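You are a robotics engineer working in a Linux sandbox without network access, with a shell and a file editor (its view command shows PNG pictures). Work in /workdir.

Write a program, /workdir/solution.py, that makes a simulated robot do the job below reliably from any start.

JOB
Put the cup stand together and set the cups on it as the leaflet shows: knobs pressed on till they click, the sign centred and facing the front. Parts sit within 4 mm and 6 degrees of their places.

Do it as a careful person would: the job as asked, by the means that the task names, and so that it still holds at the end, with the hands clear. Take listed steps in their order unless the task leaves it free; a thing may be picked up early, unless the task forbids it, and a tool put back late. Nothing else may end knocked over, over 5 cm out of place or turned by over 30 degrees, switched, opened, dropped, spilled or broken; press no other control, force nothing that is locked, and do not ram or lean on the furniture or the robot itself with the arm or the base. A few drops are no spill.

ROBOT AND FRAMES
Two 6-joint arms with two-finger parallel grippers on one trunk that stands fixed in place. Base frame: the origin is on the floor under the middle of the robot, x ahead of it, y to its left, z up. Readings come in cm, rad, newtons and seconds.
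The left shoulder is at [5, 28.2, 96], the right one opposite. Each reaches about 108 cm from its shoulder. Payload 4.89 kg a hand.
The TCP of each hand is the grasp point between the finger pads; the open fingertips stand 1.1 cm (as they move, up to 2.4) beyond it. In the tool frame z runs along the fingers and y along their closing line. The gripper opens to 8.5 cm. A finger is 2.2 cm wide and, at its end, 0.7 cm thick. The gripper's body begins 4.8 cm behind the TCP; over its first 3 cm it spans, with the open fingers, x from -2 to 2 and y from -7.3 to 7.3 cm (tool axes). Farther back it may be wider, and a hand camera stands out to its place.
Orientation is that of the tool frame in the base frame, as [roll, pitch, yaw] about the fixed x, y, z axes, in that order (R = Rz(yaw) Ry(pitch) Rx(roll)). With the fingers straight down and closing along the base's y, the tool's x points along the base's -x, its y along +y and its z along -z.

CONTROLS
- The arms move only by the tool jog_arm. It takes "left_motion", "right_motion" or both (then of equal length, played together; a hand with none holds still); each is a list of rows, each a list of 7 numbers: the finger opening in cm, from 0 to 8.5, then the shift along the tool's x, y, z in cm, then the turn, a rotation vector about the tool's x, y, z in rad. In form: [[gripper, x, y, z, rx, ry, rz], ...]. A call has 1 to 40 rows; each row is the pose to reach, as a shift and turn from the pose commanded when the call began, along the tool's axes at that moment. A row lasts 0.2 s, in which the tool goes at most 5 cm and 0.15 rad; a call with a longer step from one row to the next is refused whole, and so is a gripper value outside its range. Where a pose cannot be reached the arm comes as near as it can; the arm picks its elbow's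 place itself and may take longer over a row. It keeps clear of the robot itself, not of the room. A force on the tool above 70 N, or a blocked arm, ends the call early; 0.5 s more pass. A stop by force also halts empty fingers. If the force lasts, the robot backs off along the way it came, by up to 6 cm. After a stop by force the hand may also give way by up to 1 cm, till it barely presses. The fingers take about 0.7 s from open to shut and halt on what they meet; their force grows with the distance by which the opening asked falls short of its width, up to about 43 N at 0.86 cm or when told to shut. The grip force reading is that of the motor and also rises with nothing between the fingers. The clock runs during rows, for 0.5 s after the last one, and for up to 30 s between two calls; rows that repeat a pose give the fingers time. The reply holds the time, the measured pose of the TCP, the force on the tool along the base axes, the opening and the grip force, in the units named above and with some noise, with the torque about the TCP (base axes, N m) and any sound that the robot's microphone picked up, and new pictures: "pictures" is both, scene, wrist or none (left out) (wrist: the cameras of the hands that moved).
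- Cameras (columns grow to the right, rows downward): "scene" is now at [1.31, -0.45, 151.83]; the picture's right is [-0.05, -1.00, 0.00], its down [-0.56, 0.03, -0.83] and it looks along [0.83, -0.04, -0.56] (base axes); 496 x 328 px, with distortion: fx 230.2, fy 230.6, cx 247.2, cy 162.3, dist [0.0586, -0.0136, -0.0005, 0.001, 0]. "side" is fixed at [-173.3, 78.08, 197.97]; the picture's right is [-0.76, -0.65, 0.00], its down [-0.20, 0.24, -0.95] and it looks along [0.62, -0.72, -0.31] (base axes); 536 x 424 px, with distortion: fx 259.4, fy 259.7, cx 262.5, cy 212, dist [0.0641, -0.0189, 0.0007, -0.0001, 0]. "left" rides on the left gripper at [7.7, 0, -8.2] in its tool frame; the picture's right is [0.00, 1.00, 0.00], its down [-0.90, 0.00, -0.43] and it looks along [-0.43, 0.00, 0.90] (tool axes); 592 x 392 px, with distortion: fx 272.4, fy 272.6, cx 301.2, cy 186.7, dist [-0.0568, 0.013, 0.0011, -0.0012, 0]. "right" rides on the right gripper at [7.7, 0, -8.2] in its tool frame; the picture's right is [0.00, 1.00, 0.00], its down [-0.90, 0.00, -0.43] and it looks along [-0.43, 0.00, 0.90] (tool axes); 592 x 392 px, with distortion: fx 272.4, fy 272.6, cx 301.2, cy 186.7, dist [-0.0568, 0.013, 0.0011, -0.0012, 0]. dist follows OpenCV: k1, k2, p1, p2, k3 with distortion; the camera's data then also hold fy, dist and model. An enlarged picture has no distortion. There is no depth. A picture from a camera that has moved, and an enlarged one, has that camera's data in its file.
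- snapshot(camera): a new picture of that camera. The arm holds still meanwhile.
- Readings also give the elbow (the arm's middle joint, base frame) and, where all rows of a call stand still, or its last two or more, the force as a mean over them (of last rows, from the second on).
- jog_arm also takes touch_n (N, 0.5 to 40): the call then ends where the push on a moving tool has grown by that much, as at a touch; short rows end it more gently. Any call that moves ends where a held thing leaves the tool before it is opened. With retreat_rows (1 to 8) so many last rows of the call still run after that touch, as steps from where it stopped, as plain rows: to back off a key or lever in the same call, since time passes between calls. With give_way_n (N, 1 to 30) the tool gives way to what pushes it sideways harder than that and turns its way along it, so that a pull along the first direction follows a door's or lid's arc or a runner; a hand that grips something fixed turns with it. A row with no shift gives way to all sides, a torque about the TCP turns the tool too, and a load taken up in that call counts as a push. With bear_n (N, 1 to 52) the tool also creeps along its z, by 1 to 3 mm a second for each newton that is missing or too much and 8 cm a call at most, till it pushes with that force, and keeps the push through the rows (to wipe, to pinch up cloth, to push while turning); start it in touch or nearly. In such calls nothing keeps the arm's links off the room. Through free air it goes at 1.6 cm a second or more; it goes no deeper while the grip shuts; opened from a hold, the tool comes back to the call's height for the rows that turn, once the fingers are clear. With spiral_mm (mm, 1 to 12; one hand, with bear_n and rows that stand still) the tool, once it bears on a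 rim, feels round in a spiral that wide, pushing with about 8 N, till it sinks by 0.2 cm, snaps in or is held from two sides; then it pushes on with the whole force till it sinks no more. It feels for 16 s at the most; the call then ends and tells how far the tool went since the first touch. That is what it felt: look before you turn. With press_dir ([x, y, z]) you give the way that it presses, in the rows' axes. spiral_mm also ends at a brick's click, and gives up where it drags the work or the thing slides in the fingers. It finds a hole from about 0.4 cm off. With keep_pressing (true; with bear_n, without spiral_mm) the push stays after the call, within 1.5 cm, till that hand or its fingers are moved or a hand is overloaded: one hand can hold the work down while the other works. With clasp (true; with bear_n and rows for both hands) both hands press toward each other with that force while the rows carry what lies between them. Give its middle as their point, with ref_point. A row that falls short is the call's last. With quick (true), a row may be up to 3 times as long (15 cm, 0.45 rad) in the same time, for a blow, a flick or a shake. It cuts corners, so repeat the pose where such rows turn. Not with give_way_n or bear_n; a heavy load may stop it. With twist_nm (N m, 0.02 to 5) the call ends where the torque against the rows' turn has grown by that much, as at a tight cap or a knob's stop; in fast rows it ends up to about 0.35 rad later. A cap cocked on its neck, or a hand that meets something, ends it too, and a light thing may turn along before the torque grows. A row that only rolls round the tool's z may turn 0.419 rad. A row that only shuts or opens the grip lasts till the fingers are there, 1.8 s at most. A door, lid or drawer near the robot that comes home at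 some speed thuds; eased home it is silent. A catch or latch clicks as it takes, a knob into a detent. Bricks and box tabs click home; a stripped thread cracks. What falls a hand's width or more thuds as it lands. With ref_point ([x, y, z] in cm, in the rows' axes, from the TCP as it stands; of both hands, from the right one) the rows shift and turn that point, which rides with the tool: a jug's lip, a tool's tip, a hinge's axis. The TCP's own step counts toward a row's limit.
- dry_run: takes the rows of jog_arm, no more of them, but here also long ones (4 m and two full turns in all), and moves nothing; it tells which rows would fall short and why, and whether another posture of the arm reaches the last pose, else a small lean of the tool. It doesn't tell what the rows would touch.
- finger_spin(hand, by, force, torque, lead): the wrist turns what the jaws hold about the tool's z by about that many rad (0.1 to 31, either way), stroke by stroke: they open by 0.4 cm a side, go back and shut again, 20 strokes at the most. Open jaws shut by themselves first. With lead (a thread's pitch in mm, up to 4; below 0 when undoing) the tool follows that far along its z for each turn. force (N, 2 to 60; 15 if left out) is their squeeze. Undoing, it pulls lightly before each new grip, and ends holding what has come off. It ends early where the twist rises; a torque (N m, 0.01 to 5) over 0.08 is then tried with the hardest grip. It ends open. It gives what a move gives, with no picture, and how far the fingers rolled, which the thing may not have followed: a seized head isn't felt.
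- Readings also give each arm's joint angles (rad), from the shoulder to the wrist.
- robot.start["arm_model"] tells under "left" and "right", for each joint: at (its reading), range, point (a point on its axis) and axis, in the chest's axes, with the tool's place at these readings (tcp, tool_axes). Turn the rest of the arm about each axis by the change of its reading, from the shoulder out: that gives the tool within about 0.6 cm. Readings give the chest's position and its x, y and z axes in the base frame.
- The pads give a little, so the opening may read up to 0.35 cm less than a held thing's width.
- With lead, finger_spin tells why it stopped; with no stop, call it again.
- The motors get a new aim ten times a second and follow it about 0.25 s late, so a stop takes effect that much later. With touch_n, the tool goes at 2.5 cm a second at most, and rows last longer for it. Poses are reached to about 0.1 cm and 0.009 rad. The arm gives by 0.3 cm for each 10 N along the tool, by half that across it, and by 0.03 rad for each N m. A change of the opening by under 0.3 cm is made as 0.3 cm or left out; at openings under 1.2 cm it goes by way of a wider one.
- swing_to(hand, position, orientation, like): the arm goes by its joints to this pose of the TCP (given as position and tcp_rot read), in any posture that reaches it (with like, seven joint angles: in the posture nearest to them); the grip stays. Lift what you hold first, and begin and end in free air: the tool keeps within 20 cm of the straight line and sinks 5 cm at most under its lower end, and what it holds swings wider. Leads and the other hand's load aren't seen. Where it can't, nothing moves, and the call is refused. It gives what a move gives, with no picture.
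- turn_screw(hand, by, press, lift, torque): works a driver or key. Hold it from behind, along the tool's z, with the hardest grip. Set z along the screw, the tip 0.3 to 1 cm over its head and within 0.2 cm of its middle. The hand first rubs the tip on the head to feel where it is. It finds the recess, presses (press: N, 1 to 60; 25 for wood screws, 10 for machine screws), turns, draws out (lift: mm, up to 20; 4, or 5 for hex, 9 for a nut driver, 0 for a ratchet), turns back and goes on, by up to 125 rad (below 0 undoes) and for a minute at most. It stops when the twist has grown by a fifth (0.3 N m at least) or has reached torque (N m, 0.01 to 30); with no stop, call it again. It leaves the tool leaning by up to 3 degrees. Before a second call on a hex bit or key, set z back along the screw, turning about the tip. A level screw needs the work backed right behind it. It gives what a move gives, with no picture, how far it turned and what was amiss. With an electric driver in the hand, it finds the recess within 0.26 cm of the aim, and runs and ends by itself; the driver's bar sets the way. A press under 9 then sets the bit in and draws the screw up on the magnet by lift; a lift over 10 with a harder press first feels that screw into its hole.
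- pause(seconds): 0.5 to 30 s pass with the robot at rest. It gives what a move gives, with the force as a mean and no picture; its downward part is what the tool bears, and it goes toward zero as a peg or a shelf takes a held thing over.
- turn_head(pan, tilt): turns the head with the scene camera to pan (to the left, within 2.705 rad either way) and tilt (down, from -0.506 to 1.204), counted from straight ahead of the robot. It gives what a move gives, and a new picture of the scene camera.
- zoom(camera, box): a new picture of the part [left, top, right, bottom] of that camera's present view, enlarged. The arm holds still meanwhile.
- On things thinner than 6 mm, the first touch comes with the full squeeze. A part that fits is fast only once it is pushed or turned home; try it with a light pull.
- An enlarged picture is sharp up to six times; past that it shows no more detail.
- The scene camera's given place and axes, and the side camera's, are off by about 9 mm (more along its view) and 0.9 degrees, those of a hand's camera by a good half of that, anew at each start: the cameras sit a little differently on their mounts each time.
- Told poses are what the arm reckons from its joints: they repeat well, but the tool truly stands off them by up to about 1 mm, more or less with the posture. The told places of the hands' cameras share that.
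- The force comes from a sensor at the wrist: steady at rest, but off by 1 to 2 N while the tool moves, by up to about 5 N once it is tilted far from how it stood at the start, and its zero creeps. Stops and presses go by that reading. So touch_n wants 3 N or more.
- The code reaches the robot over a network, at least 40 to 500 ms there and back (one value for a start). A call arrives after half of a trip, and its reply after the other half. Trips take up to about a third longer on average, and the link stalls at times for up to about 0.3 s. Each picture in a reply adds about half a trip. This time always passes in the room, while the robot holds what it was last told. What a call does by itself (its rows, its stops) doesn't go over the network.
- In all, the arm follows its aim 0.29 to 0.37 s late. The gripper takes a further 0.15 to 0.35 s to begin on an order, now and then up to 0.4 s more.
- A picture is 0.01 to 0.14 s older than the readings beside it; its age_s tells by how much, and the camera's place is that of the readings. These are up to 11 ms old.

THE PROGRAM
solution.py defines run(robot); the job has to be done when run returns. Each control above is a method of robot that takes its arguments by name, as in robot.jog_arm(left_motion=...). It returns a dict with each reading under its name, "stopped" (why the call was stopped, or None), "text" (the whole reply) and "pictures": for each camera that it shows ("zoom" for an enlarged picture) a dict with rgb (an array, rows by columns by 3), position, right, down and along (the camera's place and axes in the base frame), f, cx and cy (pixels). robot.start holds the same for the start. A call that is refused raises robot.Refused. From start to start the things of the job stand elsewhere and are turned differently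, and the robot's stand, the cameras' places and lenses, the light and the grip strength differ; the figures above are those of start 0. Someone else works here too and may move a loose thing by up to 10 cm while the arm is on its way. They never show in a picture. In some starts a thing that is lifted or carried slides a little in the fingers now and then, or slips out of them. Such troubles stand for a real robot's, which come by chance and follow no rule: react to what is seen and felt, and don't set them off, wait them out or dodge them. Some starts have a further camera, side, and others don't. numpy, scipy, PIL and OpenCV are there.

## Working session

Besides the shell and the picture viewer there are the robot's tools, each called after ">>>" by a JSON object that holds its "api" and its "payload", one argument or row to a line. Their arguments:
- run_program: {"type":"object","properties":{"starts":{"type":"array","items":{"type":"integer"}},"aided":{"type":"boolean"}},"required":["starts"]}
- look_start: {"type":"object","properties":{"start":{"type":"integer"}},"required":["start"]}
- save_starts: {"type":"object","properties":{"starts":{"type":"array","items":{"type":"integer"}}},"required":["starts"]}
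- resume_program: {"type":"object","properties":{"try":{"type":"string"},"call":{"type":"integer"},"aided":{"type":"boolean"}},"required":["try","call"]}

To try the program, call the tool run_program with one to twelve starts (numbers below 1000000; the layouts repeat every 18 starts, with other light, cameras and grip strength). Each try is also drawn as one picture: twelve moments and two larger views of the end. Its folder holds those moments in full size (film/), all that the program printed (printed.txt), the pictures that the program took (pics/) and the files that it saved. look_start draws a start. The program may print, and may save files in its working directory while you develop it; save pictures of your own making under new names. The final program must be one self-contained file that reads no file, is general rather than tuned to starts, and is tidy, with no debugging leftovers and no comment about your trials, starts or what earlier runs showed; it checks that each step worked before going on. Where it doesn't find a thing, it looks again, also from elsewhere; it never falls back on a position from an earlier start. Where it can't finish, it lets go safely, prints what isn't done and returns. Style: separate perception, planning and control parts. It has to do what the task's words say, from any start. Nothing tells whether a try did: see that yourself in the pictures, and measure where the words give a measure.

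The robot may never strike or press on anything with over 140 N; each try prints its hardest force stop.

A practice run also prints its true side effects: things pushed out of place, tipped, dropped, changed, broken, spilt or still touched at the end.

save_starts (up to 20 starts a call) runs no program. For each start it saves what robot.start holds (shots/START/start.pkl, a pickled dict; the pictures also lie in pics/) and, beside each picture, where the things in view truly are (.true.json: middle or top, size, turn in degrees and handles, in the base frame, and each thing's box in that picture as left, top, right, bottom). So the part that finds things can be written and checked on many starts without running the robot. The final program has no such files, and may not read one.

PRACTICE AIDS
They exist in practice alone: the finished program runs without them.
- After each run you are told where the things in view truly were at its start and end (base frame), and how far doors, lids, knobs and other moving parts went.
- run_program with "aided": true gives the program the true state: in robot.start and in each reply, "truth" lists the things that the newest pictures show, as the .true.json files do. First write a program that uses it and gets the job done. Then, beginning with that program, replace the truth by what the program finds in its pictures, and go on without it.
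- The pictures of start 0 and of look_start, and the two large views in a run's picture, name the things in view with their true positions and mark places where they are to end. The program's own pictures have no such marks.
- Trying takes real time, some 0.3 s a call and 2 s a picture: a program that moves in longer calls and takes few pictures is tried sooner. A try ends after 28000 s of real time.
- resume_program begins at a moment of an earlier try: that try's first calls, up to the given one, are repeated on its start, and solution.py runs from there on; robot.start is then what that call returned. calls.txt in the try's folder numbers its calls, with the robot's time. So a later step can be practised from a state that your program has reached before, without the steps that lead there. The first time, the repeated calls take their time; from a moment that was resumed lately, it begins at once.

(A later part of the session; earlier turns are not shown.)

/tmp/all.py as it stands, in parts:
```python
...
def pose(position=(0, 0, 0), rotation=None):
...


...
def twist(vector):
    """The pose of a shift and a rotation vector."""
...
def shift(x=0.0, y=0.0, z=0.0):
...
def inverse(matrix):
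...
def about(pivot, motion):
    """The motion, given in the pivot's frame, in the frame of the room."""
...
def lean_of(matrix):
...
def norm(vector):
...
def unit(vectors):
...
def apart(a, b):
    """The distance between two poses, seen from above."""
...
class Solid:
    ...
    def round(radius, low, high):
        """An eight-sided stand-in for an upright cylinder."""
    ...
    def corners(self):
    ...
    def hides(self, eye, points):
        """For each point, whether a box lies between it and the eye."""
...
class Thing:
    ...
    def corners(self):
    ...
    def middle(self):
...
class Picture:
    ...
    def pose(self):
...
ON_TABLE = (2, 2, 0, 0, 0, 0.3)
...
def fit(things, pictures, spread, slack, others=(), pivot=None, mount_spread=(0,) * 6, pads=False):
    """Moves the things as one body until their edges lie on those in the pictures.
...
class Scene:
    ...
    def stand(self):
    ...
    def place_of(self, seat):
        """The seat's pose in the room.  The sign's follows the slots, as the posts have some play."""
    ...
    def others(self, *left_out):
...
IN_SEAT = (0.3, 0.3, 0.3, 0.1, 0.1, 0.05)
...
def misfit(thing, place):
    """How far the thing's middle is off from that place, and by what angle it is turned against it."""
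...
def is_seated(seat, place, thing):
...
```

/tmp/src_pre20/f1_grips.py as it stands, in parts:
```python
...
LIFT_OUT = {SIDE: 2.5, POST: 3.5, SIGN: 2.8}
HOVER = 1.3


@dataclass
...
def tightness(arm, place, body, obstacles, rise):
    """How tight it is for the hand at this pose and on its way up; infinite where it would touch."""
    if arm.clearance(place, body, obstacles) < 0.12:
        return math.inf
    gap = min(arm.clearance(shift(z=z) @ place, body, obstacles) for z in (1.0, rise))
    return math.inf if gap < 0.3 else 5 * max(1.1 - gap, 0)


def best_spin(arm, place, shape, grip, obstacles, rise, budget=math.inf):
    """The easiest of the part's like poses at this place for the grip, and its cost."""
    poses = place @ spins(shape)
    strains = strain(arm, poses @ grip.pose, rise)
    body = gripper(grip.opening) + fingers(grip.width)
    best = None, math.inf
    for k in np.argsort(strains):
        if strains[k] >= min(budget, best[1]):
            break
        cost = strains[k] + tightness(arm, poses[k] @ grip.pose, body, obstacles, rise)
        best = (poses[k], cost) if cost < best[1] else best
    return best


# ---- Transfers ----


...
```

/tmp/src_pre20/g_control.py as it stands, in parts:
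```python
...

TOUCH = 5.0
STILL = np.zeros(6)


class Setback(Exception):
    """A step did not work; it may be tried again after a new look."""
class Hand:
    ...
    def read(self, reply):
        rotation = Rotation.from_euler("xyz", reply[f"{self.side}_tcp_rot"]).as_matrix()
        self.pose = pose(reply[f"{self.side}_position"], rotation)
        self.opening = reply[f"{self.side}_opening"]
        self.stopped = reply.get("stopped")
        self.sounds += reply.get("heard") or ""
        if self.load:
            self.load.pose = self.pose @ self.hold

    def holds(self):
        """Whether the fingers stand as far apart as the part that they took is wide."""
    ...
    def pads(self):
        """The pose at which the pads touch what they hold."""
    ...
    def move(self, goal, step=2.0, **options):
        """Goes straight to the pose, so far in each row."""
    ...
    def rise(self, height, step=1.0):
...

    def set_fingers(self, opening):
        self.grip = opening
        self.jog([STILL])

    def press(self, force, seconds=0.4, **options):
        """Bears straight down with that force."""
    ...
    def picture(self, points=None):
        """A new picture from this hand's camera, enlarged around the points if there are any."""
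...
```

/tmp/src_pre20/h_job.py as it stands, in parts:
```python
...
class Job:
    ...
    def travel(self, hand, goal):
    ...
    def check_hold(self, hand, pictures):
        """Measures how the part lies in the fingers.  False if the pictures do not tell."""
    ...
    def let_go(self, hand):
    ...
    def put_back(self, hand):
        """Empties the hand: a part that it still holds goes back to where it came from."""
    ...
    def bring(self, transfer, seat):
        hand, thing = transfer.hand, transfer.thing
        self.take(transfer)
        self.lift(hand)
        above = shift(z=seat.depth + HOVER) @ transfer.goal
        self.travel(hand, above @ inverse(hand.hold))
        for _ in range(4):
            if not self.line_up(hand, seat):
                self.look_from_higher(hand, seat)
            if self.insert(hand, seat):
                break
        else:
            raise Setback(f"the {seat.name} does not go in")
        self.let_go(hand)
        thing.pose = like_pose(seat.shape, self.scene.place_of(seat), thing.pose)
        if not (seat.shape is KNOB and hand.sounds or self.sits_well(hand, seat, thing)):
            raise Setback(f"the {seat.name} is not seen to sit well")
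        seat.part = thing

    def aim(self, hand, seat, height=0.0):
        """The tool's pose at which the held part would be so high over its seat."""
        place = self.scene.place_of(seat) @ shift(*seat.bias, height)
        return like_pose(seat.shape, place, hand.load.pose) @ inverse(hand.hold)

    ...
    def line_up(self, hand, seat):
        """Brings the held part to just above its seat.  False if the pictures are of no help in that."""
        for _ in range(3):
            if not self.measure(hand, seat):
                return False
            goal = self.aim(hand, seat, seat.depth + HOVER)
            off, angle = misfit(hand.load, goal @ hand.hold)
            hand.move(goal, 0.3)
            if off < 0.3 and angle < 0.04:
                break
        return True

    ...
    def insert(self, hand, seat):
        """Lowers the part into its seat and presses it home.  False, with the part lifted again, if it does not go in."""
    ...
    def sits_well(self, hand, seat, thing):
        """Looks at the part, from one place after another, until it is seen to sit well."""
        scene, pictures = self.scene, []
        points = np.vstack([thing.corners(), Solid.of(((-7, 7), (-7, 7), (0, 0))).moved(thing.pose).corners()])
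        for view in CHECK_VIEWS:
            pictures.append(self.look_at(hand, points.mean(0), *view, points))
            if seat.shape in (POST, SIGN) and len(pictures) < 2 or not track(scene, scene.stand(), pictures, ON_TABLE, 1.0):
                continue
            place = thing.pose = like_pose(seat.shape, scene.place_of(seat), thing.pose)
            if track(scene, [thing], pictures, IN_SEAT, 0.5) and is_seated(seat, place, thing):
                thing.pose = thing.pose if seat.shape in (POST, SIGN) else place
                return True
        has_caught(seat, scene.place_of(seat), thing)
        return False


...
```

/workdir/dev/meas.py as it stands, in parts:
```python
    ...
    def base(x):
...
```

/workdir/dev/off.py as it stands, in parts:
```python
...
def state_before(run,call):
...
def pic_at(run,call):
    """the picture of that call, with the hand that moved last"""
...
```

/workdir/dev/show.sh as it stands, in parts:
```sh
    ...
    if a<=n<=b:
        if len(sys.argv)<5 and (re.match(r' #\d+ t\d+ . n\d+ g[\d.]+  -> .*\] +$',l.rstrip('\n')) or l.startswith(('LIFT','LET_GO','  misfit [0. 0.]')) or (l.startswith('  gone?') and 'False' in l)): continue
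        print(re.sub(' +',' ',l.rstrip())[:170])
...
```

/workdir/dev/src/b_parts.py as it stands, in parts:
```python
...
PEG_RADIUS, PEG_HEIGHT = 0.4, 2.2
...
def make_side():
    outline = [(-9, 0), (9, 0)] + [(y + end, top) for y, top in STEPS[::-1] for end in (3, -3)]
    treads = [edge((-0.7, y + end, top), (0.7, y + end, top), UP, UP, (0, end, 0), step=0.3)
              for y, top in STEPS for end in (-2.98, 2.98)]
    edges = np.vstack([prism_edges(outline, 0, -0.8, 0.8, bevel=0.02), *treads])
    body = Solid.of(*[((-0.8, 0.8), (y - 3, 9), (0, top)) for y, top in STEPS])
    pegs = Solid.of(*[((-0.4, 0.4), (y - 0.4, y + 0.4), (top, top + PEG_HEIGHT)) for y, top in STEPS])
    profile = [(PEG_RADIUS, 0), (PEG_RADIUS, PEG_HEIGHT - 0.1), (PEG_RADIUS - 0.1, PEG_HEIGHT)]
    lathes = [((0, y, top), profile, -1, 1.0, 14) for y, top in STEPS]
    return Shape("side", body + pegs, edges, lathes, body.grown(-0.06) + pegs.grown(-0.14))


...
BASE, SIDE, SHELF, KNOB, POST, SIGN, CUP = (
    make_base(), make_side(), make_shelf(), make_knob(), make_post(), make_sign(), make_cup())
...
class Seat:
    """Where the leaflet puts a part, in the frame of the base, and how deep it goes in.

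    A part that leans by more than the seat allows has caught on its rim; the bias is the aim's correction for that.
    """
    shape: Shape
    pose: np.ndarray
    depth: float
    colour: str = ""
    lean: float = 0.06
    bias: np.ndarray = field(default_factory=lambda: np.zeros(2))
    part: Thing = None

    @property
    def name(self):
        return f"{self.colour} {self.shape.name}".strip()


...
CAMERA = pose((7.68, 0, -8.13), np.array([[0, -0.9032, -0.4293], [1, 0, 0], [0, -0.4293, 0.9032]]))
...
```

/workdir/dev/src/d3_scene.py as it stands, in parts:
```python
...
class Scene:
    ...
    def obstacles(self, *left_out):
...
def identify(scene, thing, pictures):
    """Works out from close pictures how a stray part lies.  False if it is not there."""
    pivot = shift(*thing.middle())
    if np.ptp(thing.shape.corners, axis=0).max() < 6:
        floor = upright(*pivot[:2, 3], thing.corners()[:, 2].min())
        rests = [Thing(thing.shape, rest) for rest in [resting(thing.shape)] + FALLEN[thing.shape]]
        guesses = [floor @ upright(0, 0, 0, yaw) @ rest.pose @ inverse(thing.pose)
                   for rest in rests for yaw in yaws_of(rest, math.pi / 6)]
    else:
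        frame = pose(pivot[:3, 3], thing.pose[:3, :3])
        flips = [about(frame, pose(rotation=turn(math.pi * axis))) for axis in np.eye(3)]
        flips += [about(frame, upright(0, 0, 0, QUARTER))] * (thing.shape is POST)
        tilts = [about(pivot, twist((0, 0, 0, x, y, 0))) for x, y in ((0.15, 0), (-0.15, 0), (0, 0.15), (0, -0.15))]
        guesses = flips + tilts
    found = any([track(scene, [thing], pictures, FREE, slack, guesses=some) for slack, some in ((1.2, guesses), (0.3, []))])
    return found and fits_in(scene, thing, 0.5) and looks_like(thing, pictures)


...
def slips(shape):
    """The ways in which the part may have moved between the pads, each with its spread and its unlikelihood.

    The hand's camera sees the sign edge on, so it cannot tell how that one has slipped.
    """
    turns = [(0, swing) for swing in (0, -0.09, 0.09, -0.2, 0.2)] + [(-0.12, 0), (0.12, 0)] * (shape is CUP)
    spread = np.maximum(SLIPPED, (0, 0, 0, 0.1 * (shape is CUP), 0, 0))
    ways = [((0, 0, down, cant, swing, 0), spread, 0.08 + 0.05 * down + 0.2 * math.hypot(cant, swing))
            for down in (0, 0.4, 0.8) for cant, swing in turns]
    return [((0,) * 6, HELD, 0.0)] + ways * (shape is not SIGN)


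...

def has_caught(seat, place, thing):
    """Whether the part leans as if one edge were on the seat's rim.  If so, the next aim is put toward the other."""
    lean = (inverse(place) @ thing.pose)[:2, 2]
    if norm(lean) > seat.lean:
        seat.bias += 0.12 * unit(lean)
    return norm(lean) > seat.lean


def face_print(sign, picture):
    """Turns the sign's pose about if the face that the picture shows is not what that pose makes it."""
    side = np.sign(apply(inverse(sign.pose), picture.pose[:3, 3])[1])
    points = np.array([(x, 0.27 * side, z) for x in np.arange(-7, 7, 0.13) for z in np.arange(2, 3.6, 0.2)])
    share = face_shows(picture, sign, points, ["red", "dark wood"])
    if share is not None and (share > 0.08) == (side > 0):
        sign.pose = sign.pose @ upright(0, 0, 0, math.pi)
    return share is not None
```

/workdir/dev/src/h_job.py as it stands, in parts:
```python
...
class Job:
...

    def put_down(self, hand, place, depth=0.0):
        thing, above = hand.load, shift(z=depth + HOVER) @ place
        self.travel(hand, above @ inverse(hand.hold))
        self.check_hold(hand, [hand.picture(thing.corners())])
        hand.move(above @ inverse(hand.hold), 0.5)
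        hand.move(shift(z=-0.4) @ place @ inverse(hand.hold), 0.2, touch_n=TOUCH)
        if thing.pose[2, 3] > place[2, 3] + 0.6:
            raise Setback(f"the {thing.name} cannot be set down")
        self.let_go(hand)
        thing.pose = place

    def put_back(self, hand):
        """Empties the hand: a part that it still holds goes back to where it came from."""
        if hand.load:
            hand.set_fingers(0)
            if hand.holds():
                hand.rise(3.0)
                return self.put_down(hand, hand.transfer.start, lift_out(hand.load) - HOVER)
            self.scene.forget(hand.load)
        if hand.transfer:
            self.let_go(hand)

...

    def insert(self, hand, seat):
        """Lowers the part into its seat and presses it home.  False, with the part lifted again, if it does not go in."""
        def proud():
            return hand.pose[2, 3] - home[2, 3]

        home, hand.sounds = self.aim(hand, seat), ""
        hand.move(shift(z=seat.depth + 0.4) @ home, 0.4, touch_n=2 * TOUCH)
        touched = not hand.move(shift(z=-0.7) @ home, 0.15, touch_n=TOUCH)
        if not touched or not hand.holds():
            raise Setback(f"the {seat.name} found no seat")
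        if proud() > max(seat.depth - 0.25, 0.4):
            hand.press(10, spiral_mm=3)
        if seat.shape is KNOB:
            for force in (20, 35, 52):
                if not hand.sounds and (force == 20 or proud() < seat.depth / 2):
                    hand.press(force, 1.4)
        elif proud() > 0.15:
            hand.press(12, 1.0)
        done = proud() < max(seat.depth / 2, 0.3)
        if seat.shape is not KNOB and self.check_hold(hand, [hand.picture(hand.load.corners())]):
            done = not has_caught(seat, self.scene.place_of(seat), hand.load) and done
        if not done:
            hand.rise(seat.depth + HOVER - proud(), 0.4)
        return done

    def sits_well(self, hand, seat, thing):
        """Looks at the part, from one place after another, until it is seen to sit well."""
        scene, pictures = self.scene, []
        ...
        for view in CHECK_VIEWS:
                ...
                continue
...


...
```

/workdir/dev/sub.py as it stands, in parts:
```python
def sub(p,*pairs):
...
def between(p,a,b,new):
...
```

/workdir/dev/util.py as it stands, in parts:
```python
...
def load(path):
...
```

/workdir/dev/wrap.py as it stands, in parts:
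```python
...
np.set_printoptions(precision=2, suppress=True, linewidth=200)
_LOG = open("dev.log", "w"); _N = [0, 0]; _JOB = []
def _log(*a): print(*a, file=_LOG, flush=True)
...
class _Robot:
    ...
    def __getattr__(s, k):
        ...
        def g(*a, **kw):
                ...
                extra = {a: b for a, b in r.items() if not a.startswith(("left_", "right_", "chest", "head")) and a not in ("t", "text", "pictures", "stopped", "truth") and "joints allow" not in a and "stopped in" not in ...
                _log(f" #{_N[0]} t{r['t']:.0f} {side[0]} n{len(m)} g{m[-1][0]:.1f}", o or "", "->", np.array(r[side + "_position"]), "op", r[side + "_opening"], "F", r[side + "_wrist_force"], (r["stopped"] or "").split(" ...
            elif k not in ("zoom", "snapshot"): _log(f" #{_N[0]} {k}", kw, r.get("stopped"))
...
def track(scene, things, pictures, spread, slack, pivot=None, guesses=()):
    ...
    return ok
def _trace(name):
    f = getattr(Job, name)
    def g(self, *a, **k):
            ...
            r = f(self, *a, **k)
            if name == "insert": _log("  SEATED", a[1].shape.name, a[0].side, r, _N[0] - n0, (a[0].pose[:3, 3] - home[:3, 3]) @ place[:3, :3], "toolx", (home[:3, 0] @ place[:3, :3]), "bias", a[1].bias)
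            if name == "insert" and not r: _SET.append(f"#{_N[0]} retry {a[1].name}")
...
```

```bash
cd /workdir/dev; cat > /tmp/e1.py <<'E'
exec(open('/workdir/dev/sub.py').read())
sub('src/b_parts.py',('(PEG_RADIUS, PEG_HEIGHT - 0.1), (PEG_RADIUS - 0.1, PEG_HEIGHT)]','(PEG_RADIUS, PEG_HEIGHT - 0.3), (0.22, PEG_HEIGHT)]'),
('''    A part that leans by more than the seat allows has caught on its rim; the bias is the aim's correction for that.
''','''    A part that leans by more than the seat allows has caught on its rim.
'''),('''    bias: np.ndarray = field(default_factory=lambda: np.zeros(2))
''',''))
between('src/d3_scene.py','def has_caught(','def face_print(','''def tilts(thing, angle):
    """Motions that lean the thing to four sides about its middle."""
    pivot = pose(thing.middle(), thing.pose[:3, :3] if lean_of(thing.pose) < 0.4 else None)
    return [about(pivot, twist((0, 0, 0, x, y, 0))) for x, y in ((angle, 0), (-angle, 0), (0, angle), (0, -angle))]


''')
sub('src/d3_scene.py',('''        tilts = [about(pivot, twist((0, 0, 0, x, y, 0))) for x, y in ((0.15, 0), (-0.15, 0), (0, 0.15), (0, -0.15))]
        guesses = flips + tilts
''','''        guesses = flips + tilts(thing, 0.15)
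'''),('for down in (0, 0.4, 0.8) for cant','for down in (0, 0.5, 1.0) for cant'))
sub('src/f1_grips.py',('''    return math.inf if gap < 0.3 else 5 * max(1.1 - gap, 0)
''','''    return math.inf if gap < 0.3 else 5 * max(1.1 - gap, 0)


def blindness(place, grip, obstacles, rise):
    """The cost of the hand's camera not seeing the foot of a part that it holds so high over that place."""
    foot, eye = place[:3, 3] + rise * UP, (place @ grip.pose @ CAMERA)[:3, 3] + rise * UP
    return 3.0 * obstacles.hides(eye, (foot + unit((eye - foot) * (1, 1, 0)))[None])[0]
'''),('''        cost = strains[k] + tightness(arm, poses[k] @ grip.pose, body, obstacles, rise)
''','''        cost = strains[k] + tightness(arm, poses[k] @ grip.pose, body, obstacles, rise)
        cost += blindness(poses[k], grip, obstacles, rise)
'''),('''# ---- Transfers ----
''','''def pecks(home):
    """Spots round a pose of the tool at which to feel for a hollow.  A held part is least certain along the pads."""
    closing = unit(home[:3, 1] * (1, 1, 0))
    steps = sorted((x * x + 2 * y * y, x, y) for x in range(-3, 4) for y in range(-2, 3))
    return [tuple(PECK * (x * np.cross(closing, UP) + y * closing)[:2]) for rank, x, y in steps if rank < 12]


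# ---- Transfers ----
'''),('HOVER = 1.3\n','HOVER = 1.3\nPECK = 0.14\n'))
sub('src/g_control.py',('''        self.stopped = reply.get("stopped")
''','''        self.force, self.torque = (np.array(reply[f"{self.side}_wrist_{name}"]) for name in ("force", "torque"))
        self.stopped = reply.get("stopped")
'''),('''    def set_fingers(self''','''    def settle(self, goal):
        """Goes to a pose near by, and makes up for what the foot of the load then lacks."""
        for _ in range(3):
            self.move(goal, 0.3)
            if apart(self.pose @ self.hold, goal @ self.hold) < 0.035:
                break

    def sink(self, depth, touch=TOUCH):
        """Goes straight down so far.  False if it met something first."""
        return depth < 0.05 or self.move(shift(z=-depth) @ self.pose, 0.12, touch_n=touch)

    def creep(self, depth):
        """The same in small steps, to stop at a push that is too light to turn the load between the pads."""
        force, torque = self.force, self.torque
        for _ in range(round(depth / CREEP)):
            self.rise(-CREEP)
            if self.force[2] - force[2] > 4 or abs((self.torque - torque) @ self.pose[:3, 1]) > 0.22:
                return False
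        return True

    def set_fingers(self'''),('TOUCH = 5.0\n','TOUCH = 5.0\nCREEP = 0.12\n'))
between('src/h_job.py','    def put_down(','    def put_back(','''    def lower(self, hand, home, depth):
        """Lowers the load, with care at the rim of a hollow so deep, until it rests.  Tells how far above home."""
        def proud():
            return hand.pose[2, 3] - home[2, 3]

        free = hand.sink(proud() - depth - 0.3) and hand.creep(proud() - max(depth - 0.5, 0)) and hand.sink(proud() + 0.7)
        if free or not hand.holds():
            raise Setback(f"the {hand.load.name} found nothing to rest on")
        return proud()

    def feel_in(self, hand, home, depth):
        """Feels about for the hollow until the load rests at home, or well below where it rested on the rim."""
        spots, heights = pecks(home), {}
        while spots:
            spot = spots.pop(0)
            hand.settle(shift(*spot, hand.pose[2, 3] - home[2, 3]) @ home)
            heights[spot] = self.lower(hand, home, depth)
            inside = np.clip(max(heights.values()) - depth / 2, 0.1 + depth / 4, 0.8 * depth)
            if heights[spot] < inside:
                return True
            hand.rise(0.3 + depth * (heights[spot] < depth - 0.2), 0.4)
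            spots = [tried for tried in heights if heights[tried] < inside] + spots
        return False

    def put_down(self, hand, place, depth=0.0):
        """Sets the load down at the place, which may lie so deep in a hollow."""
        thing = hand.load
        self.travel(hand, shift(z=depth + HOVER) @ place @ inverse(hand.hold))
        self.check_hold(hand, [hand.picture(thing.corners())])
        home = place @ inverse(hand.hold)
        hand.settle(shift(z=depth + HOVER) @ home)
        if thing.shape in (SIDE, POST) and depth:
            down = self.feel_in(hand, home, depth)
        else:
            down = not hand.sink(depth + HOVER + 0.5, FIRM_TOUCH) and hand.pose[2, 3] < home[2, 3] + 1.0
        if not down:
            raise Setback(f"the {thing.name} cannot be set down")
        self.let_go(hand)
        thing.pose = place

''')
between('src/h_job.py','    def insert(','    def sits_well(','''    def insert(self, hand, seat):
        """Lowers the part into its seat and presses it home.  False, with the part lifted again, if it does not go in."""
        def proud():
            return hand.pose[2, 3] - home[2, 3]

        home, hand.sounds = self.aim(hand, seat), ""
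        done = (self.feel_in if seat.shape in (SIDE, POST, CUP) else self.push_in)(hand, home, seat.depth)
        if not done:
            hand.rise(seat.depth + HOVER - proud(), 0.4)
        elif seat.shape is KNOB:
            for force in (20, 35, 52):
                if not hand.sounds:
                    hand.press(force, 1.4)
        elif proud() > 0.15:
            hand.press(12, 1.0)
        return done

''')
E
grep -h -A4 "^INSERT knob" ../runs/018_start11[5679]/dev.log | grep -v "INSERT\|--\|n3 g0" | cut -c1-170 | head -24
```

```text
 #246 t608 l n15 g0.0 {'touch_n': 5.0} -> [82.91  1.79 88.33] op 1.73 F [-0.2, 0.2, 0.8] stopped in row 13 (left hand): TOUCH 
 #247 t611 l n7 g0.0 {'bear_n': 20} -> [82.9   1.76 88.18] op 1.77 F [-0.9, 1.4, 19.6]  {'heard': 'snap'}
  SEATED knob left True 3 [ 0.04  0.02 -0.02] toolx [ 0.   -0.99 -0.15] bias [0. 0.]
 #263 t653 r n15 g0.0 {'touch_n': 5.0} -> [ 83.16 -18.22  88.22] op 1.73 F [-0.9, 0.7, 1.2] stopped in row 12 (right hand): TOUCH 
 #264 t655 r n7 g0.0 {'bear_n': 20} -> [ 83.19 -18.2   88.06] op 1.73 F [-3.8, -0.1, 19.7]  {'heard': 'snap'}
  SEATED knob right True 3 [-0.07  0.02  0.02] toolx [ 0.01 -1.    0.  ] bias [0. 0.]
 #279 t692 r n14 g0.0 {'touch_n': 5.0} -> [77.26  1.79 84.67] op 1.77 F [-1.1, 0.9, 0.9] stopped in row 13 (right hand): TOUCH 
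 #280 t694 r n7 g0.0 {'bear_n': 20} -> [77.3   1.8  84.59] op 1.77 F [-1.8, -0.4, 19.7]  {'heard': 'snap'}
  SEATED knob right True 3 [-0.05  0.05  0.04] toolx [-0.01 -1.    0.  ] bias [0. 0.]
 #295 t729 r n15 g0.0 {'touch_n': 5.0} -> [ 77.33 -18.26  84.68] op 1.8 F [-1.0, 0.6, 1.2] stopped in row 13 (right hand): TOUCH 
 #296 t731 r n7 g0.0 {'bear_n': 20} -> [ 77.34 -18.19  84.54] op 1.8 F [-5.1, 0.2, 19.4]  {'heard': 'snap'}
  SEATED knob right True 3 [-0.08  0.03 -0.03] toolx [ 0. -1.  0.] bias [0. 0.]
 #311 t765 r n15 g0.0 {'touch_n': 5.0} -> [71.28  1.83 81.15] op 1.73 F [0.0, 0.6, 1.2] stopped in row 13 (right hand): TOUCH 
 #312 t767 r n7 g0.0 {'bear_n': 20} -> [71.34  1.84 80.92] op 1.73 F [-1.8, -2.1, 18.9]  {'heard': 'snap'}
  SEATED knob right True 3 [-0.08  0.09 -0.13] toolx [ 0. -1.  0.] bias [0. 0.]
 #327 t803 r n14 g0.0 {'touch_n': 5.0} -> [ 71.23 -18.22  81.06] op 1.77 F [-0.1, 1.3, -1.8] stopped in row 13 (right hand): TOUCH {'heard': 'snap'}
  SEATED knob right True 2 [-0.05  0.04  0.01] toolx [ 0. -1.  0.] bias [0. 0.]
 #328 t804 r n1 g3.5  -> [ 71.22 -18.24  81.19] op 3.57 F [0.0, 1.2, -0.4]  
 #246 t622 l n14 g0.0 {'touch_n': 5.0} -> [77.4   7.79 88.2 ] op 1.75 F [0.6, -0.2, 1.4] stopped in row 12 (left hand): TOUCH 
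 #247 t624 l n7 g0.0 {'bear_n': 20} -> [77.41  7.75 87.85] op 1.75 F [-0.4, 0.5, 19.7]  {'heard': 'snap'}
  SEATED knob left True 3 [ 0.03  0.03 -0.19] toolx [ 0. -1.  0.] bias [0. 0.]
 #263 t671 r n14 g0.0 {'touch_n': 5.0} -> [ 79.79 -12.09  88.17] op 1.75 F [-0.2, 0.3, 0.9] stopped in row 12 (right hand): TOUCH 
 #264 t673 r n7 g0.0 {'bear_n': 20} -> [ 79.91 -12.08  87.77] op 1.75 F [-4.4, -0.7, 20.2]  {'heard': 'snap'}
  SEATED knob right True 3 [-0.03  0.13 -0.25] toolx [ 0.01 -1.    0.  ] bias [0. 0.]
```

```bash
cd /workdir/dev; cat > /tmp/e2.py <<'E'
exec(open('/tmp/e1.py').read())
sub('src/g_control.py',('def sink(self, depth, touch=TOUCH):','def sink(self, depth):'),('0.12, touch_n=touch)','CREEP, touch_n=TOUCH)'))
sub('src/h_job.py',('hand.sink(depth + HOVER + 0.5, FIRM_TOUCH)','hand.sink(depth + HOVER + 0.5)'),
('''    def put_down(self''','''    def push_in(self, hand, home, depth):
        """Lowers the load until it rests, feels round in a spiral if that is on a rim, and presses it down."""
        def proud():
            return hand.pose[2, 3] - home[2, 3]

        if hand.sink(proud() + 0.7) or not hand.holds():
            raise Setback(f"the {hand.load.name} found nothing to rest on")
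        if proud() > depth - 0.25:
            hand.press(10, spiral_mm=3)
        if proud() > 0.3:
            hand.press(12, 1.0)
        return proud() < 0.45 * depth

    def put_down(self'''),
('''        def proud():
            return hand.pose[2, 3] - home[2, 3]

        home, hand.sounds = self.aim(hand, seat), ""
        done = (self.feel_in if seat.shape in (SIDE, POST, CUP) else self.push_in)(hand, home, seat.depth)
        if not done:
            hand.rise(seat.depth + HOVER - proud(), 0.4)
        elif seat.shape is KNOB:
            for force in (20, 35, 52):
                if not hand.sounds:
                    hand.press(force, 1.4)
        elif proud() > 0.15:
            hand.press(12, 1.0)
        return done
''','''        home, hand.sounds = self.aim(hand, seat), ""
        done = (self.feel_in if seat.shape in (SIDE, POST, CUP) else self.push_in)(hand, home, seat.depth)
        proud = hand.pose[2, 3] - home[2, 3]
        if not done:
            hand.rise(seat.depth + HOVER - proud, 0.4)
        elif seat.shape is KNOB:
            for force in (20, 35, 52):
                if not hand.sounds:
                    hand.press(force, 1.4)
        elif seat.shape is not CUP and proud > 0.15:
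            hand.press(12, 1.0)
        return done
'''),
('''        place = self.scene.place_of(seat) @ shift(*seat.bias, height)
''','''        place = self.scene.place_of(seat) @ shift(z=height)
'''),('''            hand.move(goal, 0.3)
            if off''','''            hand.settle(goal)
            if off'''),
('''        for _ in range(4):
            if not self.line_up''','''        for _ in range(3):
            if not self.line_up'''),
('''            if track(scene, [thing], pictures, IN_SEAT, 0.5) and is_seated(seat, place, thing):
''','''            guesses = tilts(thing, 0.14) if seat.shape is CUP else []
            if track(scene, [thing], pictures, IN_SEAT, 0.5, guesses=guesses) and is_seated(seat, place, thing):
'''),('''        has_caught(seat, scene.place_of(seat), thing)
''',''))
sub('wrap.py',(''', "bias", a[1].bias)''',')'),
('''"F", r[side + "_wrist_force"],''','''"F", r[side + "_wrist_force"], "T", r[side + "_wrist_torque"],'''),
('''def _trace(name):''','''_lower = Job.lower
def _low(self, hand, home, depth):
    _Q[0] = True; a = hand.pose @ hand.hold; n = _N[0]
    try: h = _lower(self, hand, home, depth)
    finally: _Q[0] = False
    b = home @ hand.hold
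    _log(f"  peck #{n}-{_N[0]} at", (a[:3, 3] - b[:3, 3]) @ self.scene.base.pose[:3, :3], f"h {h:.2f} end", ((hand.pose @ hand.hold)[:3, 3] - b[:3, 3]) @ self.scene.base.pose[:3, :3], "F", hand.force, f"Ty {hand.torque @ hand.pose[:3, 1]:.2f}", "T" if hand.stopped else "")
    return h
Job.lower = _low
def _trace(name):'''),('_N = [0, 0]; _JOB = []','_N = [0, 0]; _JOB = []; _Q = [False]'),
('''_log(f" #{_N[0]} t{r['t']:.0f}''','''_log(f" {'~' if _Q[0] else '#'}{_N[0]} t{r['t']:.0f}'''))
E
python /tmp/e2.py; sed -i 's/if len(sys.argv)<5 and (re.match/if len(sys.argv)<5 and (l.startswith(" ~") or re.match/' show.sh; ./mk.sh; cat /tmp/c6.py
```

```text
2348 solution.py
exec(open('/workdir/dev/off.py').read())
import re
for run in RUNS16:
    L=open(f'/workdir/runs/{run}/dev.log').read().split('CHECK_SEAT ')
    for blk in L[1:]:
        m=re.match(r'(\w+) cup \[(.*?)\]',blk)
        if not m: continue
        blk=blk.split('FILL')[0].split('LOOK_AGAIN')[0]
        calls=sorted({int(c) for c in re.findall(r'f\d+_base #(\d+)',blk)})
        sc,hands=state_before(run,calls[0]-3); pos=np.array(m.group(2).split(),float)
        seat=min(sc.seats,key=lambda s:norm(s.pose[:3,3]-pos)); cup=Thing(CUP,np.eye(4))
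        out=[]
        pics=[]
        for c in calls:
            pics.append(pic_at(run,c)); cup.pose=sc.place_of(seat)
            track(sc,sc.stand(),pics,ON_TABLE,1.0); place=sc.place_of(seat)
            cup.pose=place.copy(); mm=fit([cup],pics,(.05,.05,.02,.003,.003,0),.5,sc.others(cup)); s0=mm.support
            piv=shift(*cup.middle())
            ok=track(sc,[cup],pics,IN_SEAT,.5); m2=fit([cup],pics,(.01,)*3+(.001,)*3,.1,sc.others(cup))
            out.append(f"{s0:.2f}>{m2.support:.2f} {six(inverse(place)@cup.pose)[:5].round(2)}")
        print(run[-3:],m.group(1)[0],calls[0],' | '.join(out))
```

```bash
cd /workdir/dev; cat > /tmp/c7.py <<'E'
exec(open('/workdir/dev/off.py').read())
for run in sys.argv[1:]:
    L=open(f'/workdir/runs/{run}/dev.log').read().split('SITS_WELL '); row=[]
    for blk in L[1:]:
        m=re.match(r'(\w+) cup \[(.*?)\]',blk)
        if not m: continue
        blk=blk.split('FILL')[0].split('LOOK_AGAIN')[0]
        calls=sorted({int(c) for c in re.findall(r'f\d+_base #(\d+)',blk)})
        sc,hands=state_before(run,calls[0]-3); pos=np.array(m.group(2).split(),float)
        seat=min(sc.seats,key=lambda s:norm(s.pose[:3,3]-pos)); cup=Thing(CUP,np.eye(4)); sc.things=sc.stand()+[cup]
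        pics=[pic_at(run,calls[0])]; cup.pose=sc.place_of(seat)
        track(sc,sc.stand(),pics,ON_TABLE,1.0); place=cup.pose=sc.place_of(seat)
        ok=track(sc,[cup],pics,IN_SEAT,.5,guesses=tilts(cup,.14)); m2=fit([cup],pics,(.01,)*3+(.001,)*3,.1,sc.others(cup))
        row.append(f"{m.group(1)[0]} {m2.support:.2f} {misfit(cup,place)[0]:.2f} {math.degrees(misfit(cup,place)[1]):.1f}{'' if ok and is_seated(seat,place,cup) else ' NO'}")
    print(run[-3:],' | '.join(row),flush=True)
E
(python /tmp/c7.py 018_start1{13,15,16,19,20} > /tmp/o1 & python /tmp/c7.py 018_start1{23,25,26,27,28} > /tmp/o2; wait); cat /tmp/o1 /tmp/o2
```

```text
113 r 0.93 0.09 0.7 | r 0.92 0.09 0.7 | w 1.00 0.23 0.6 | w 1.00 0.27 0.6 | g 0.96 0.17 0.5 | g 0.96 0.07 0.5
115 r 0.95 0.18 0.7 | r 0.93 0.19 0.6 | w 1.00 0.24 0.7 | w 1.00 0.47 9.2 NO | g 0.98 0.19 0.2 | g 0.97 0.18 0.3
116 r 0.98 0.14 0.5 | r 0.97 0.10 0.5 | w 1.00 0.24 0.5 | w 1.00 0.20 0.5 | g 0.97 0.20 0.8 | g 0.95 0.18 0.7
119 r 0.97 0.17 0.8 | r 0.95 0.15 0.9 | w 1.00 0.29 1.0 | w 1.00 0.30 1.0 | g 0.97 0.15 1.1 | g 1.00 0.17 1.0
120 r 0.98 0.17 0.5 | r 0.97 0.11 0.7 | w 1.00 0.24 0.5 | w 1.00 0.22 0.6 | g 1.00 0.19 0.2 | g 1.00 0.14 0.3
123 r 1.00 0.14 0.7 | r 1.00 0.19 0.7 | w 1.00 0.24 0.6 | w 1.00 0.22 0.5 | g 1.00 0.16 0.5 | g 1.00 0.20 0.6
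125 r 0.97 0.10 0.7 | r 0.97 0.08 0.7 | w 1.00 0.21 0.6 | w 1.00 0.19 0.6 | g 0.97 0.09 0.7 | g 0.95 0.07 0.6
126 r 0.93 0.14 0.5 | r 0.95 0.12 0.8 | w 1.00 0.24 0.9 | w 1.00 0.27 0.9 | g 0.98 0.15 0.8 | g 0.98 0.12 0.5
127 r 1.00 0.16 0.7 | r 0.98 0.13 0.5 | w 1.00 0.13 0.4 | w 1.00 0.14 0.3 | g 1.00 0.16 0.2 | g 0.97 0.09 1.4
128 r 0.98 0.13 0.5 | r 1.00 0.15 0.8 | w 0.98 0.30 0.8 | w 0.98 0.28 0.9 | g 0.97 0.16 2.2 | g 0.96 0.18 0.5
```

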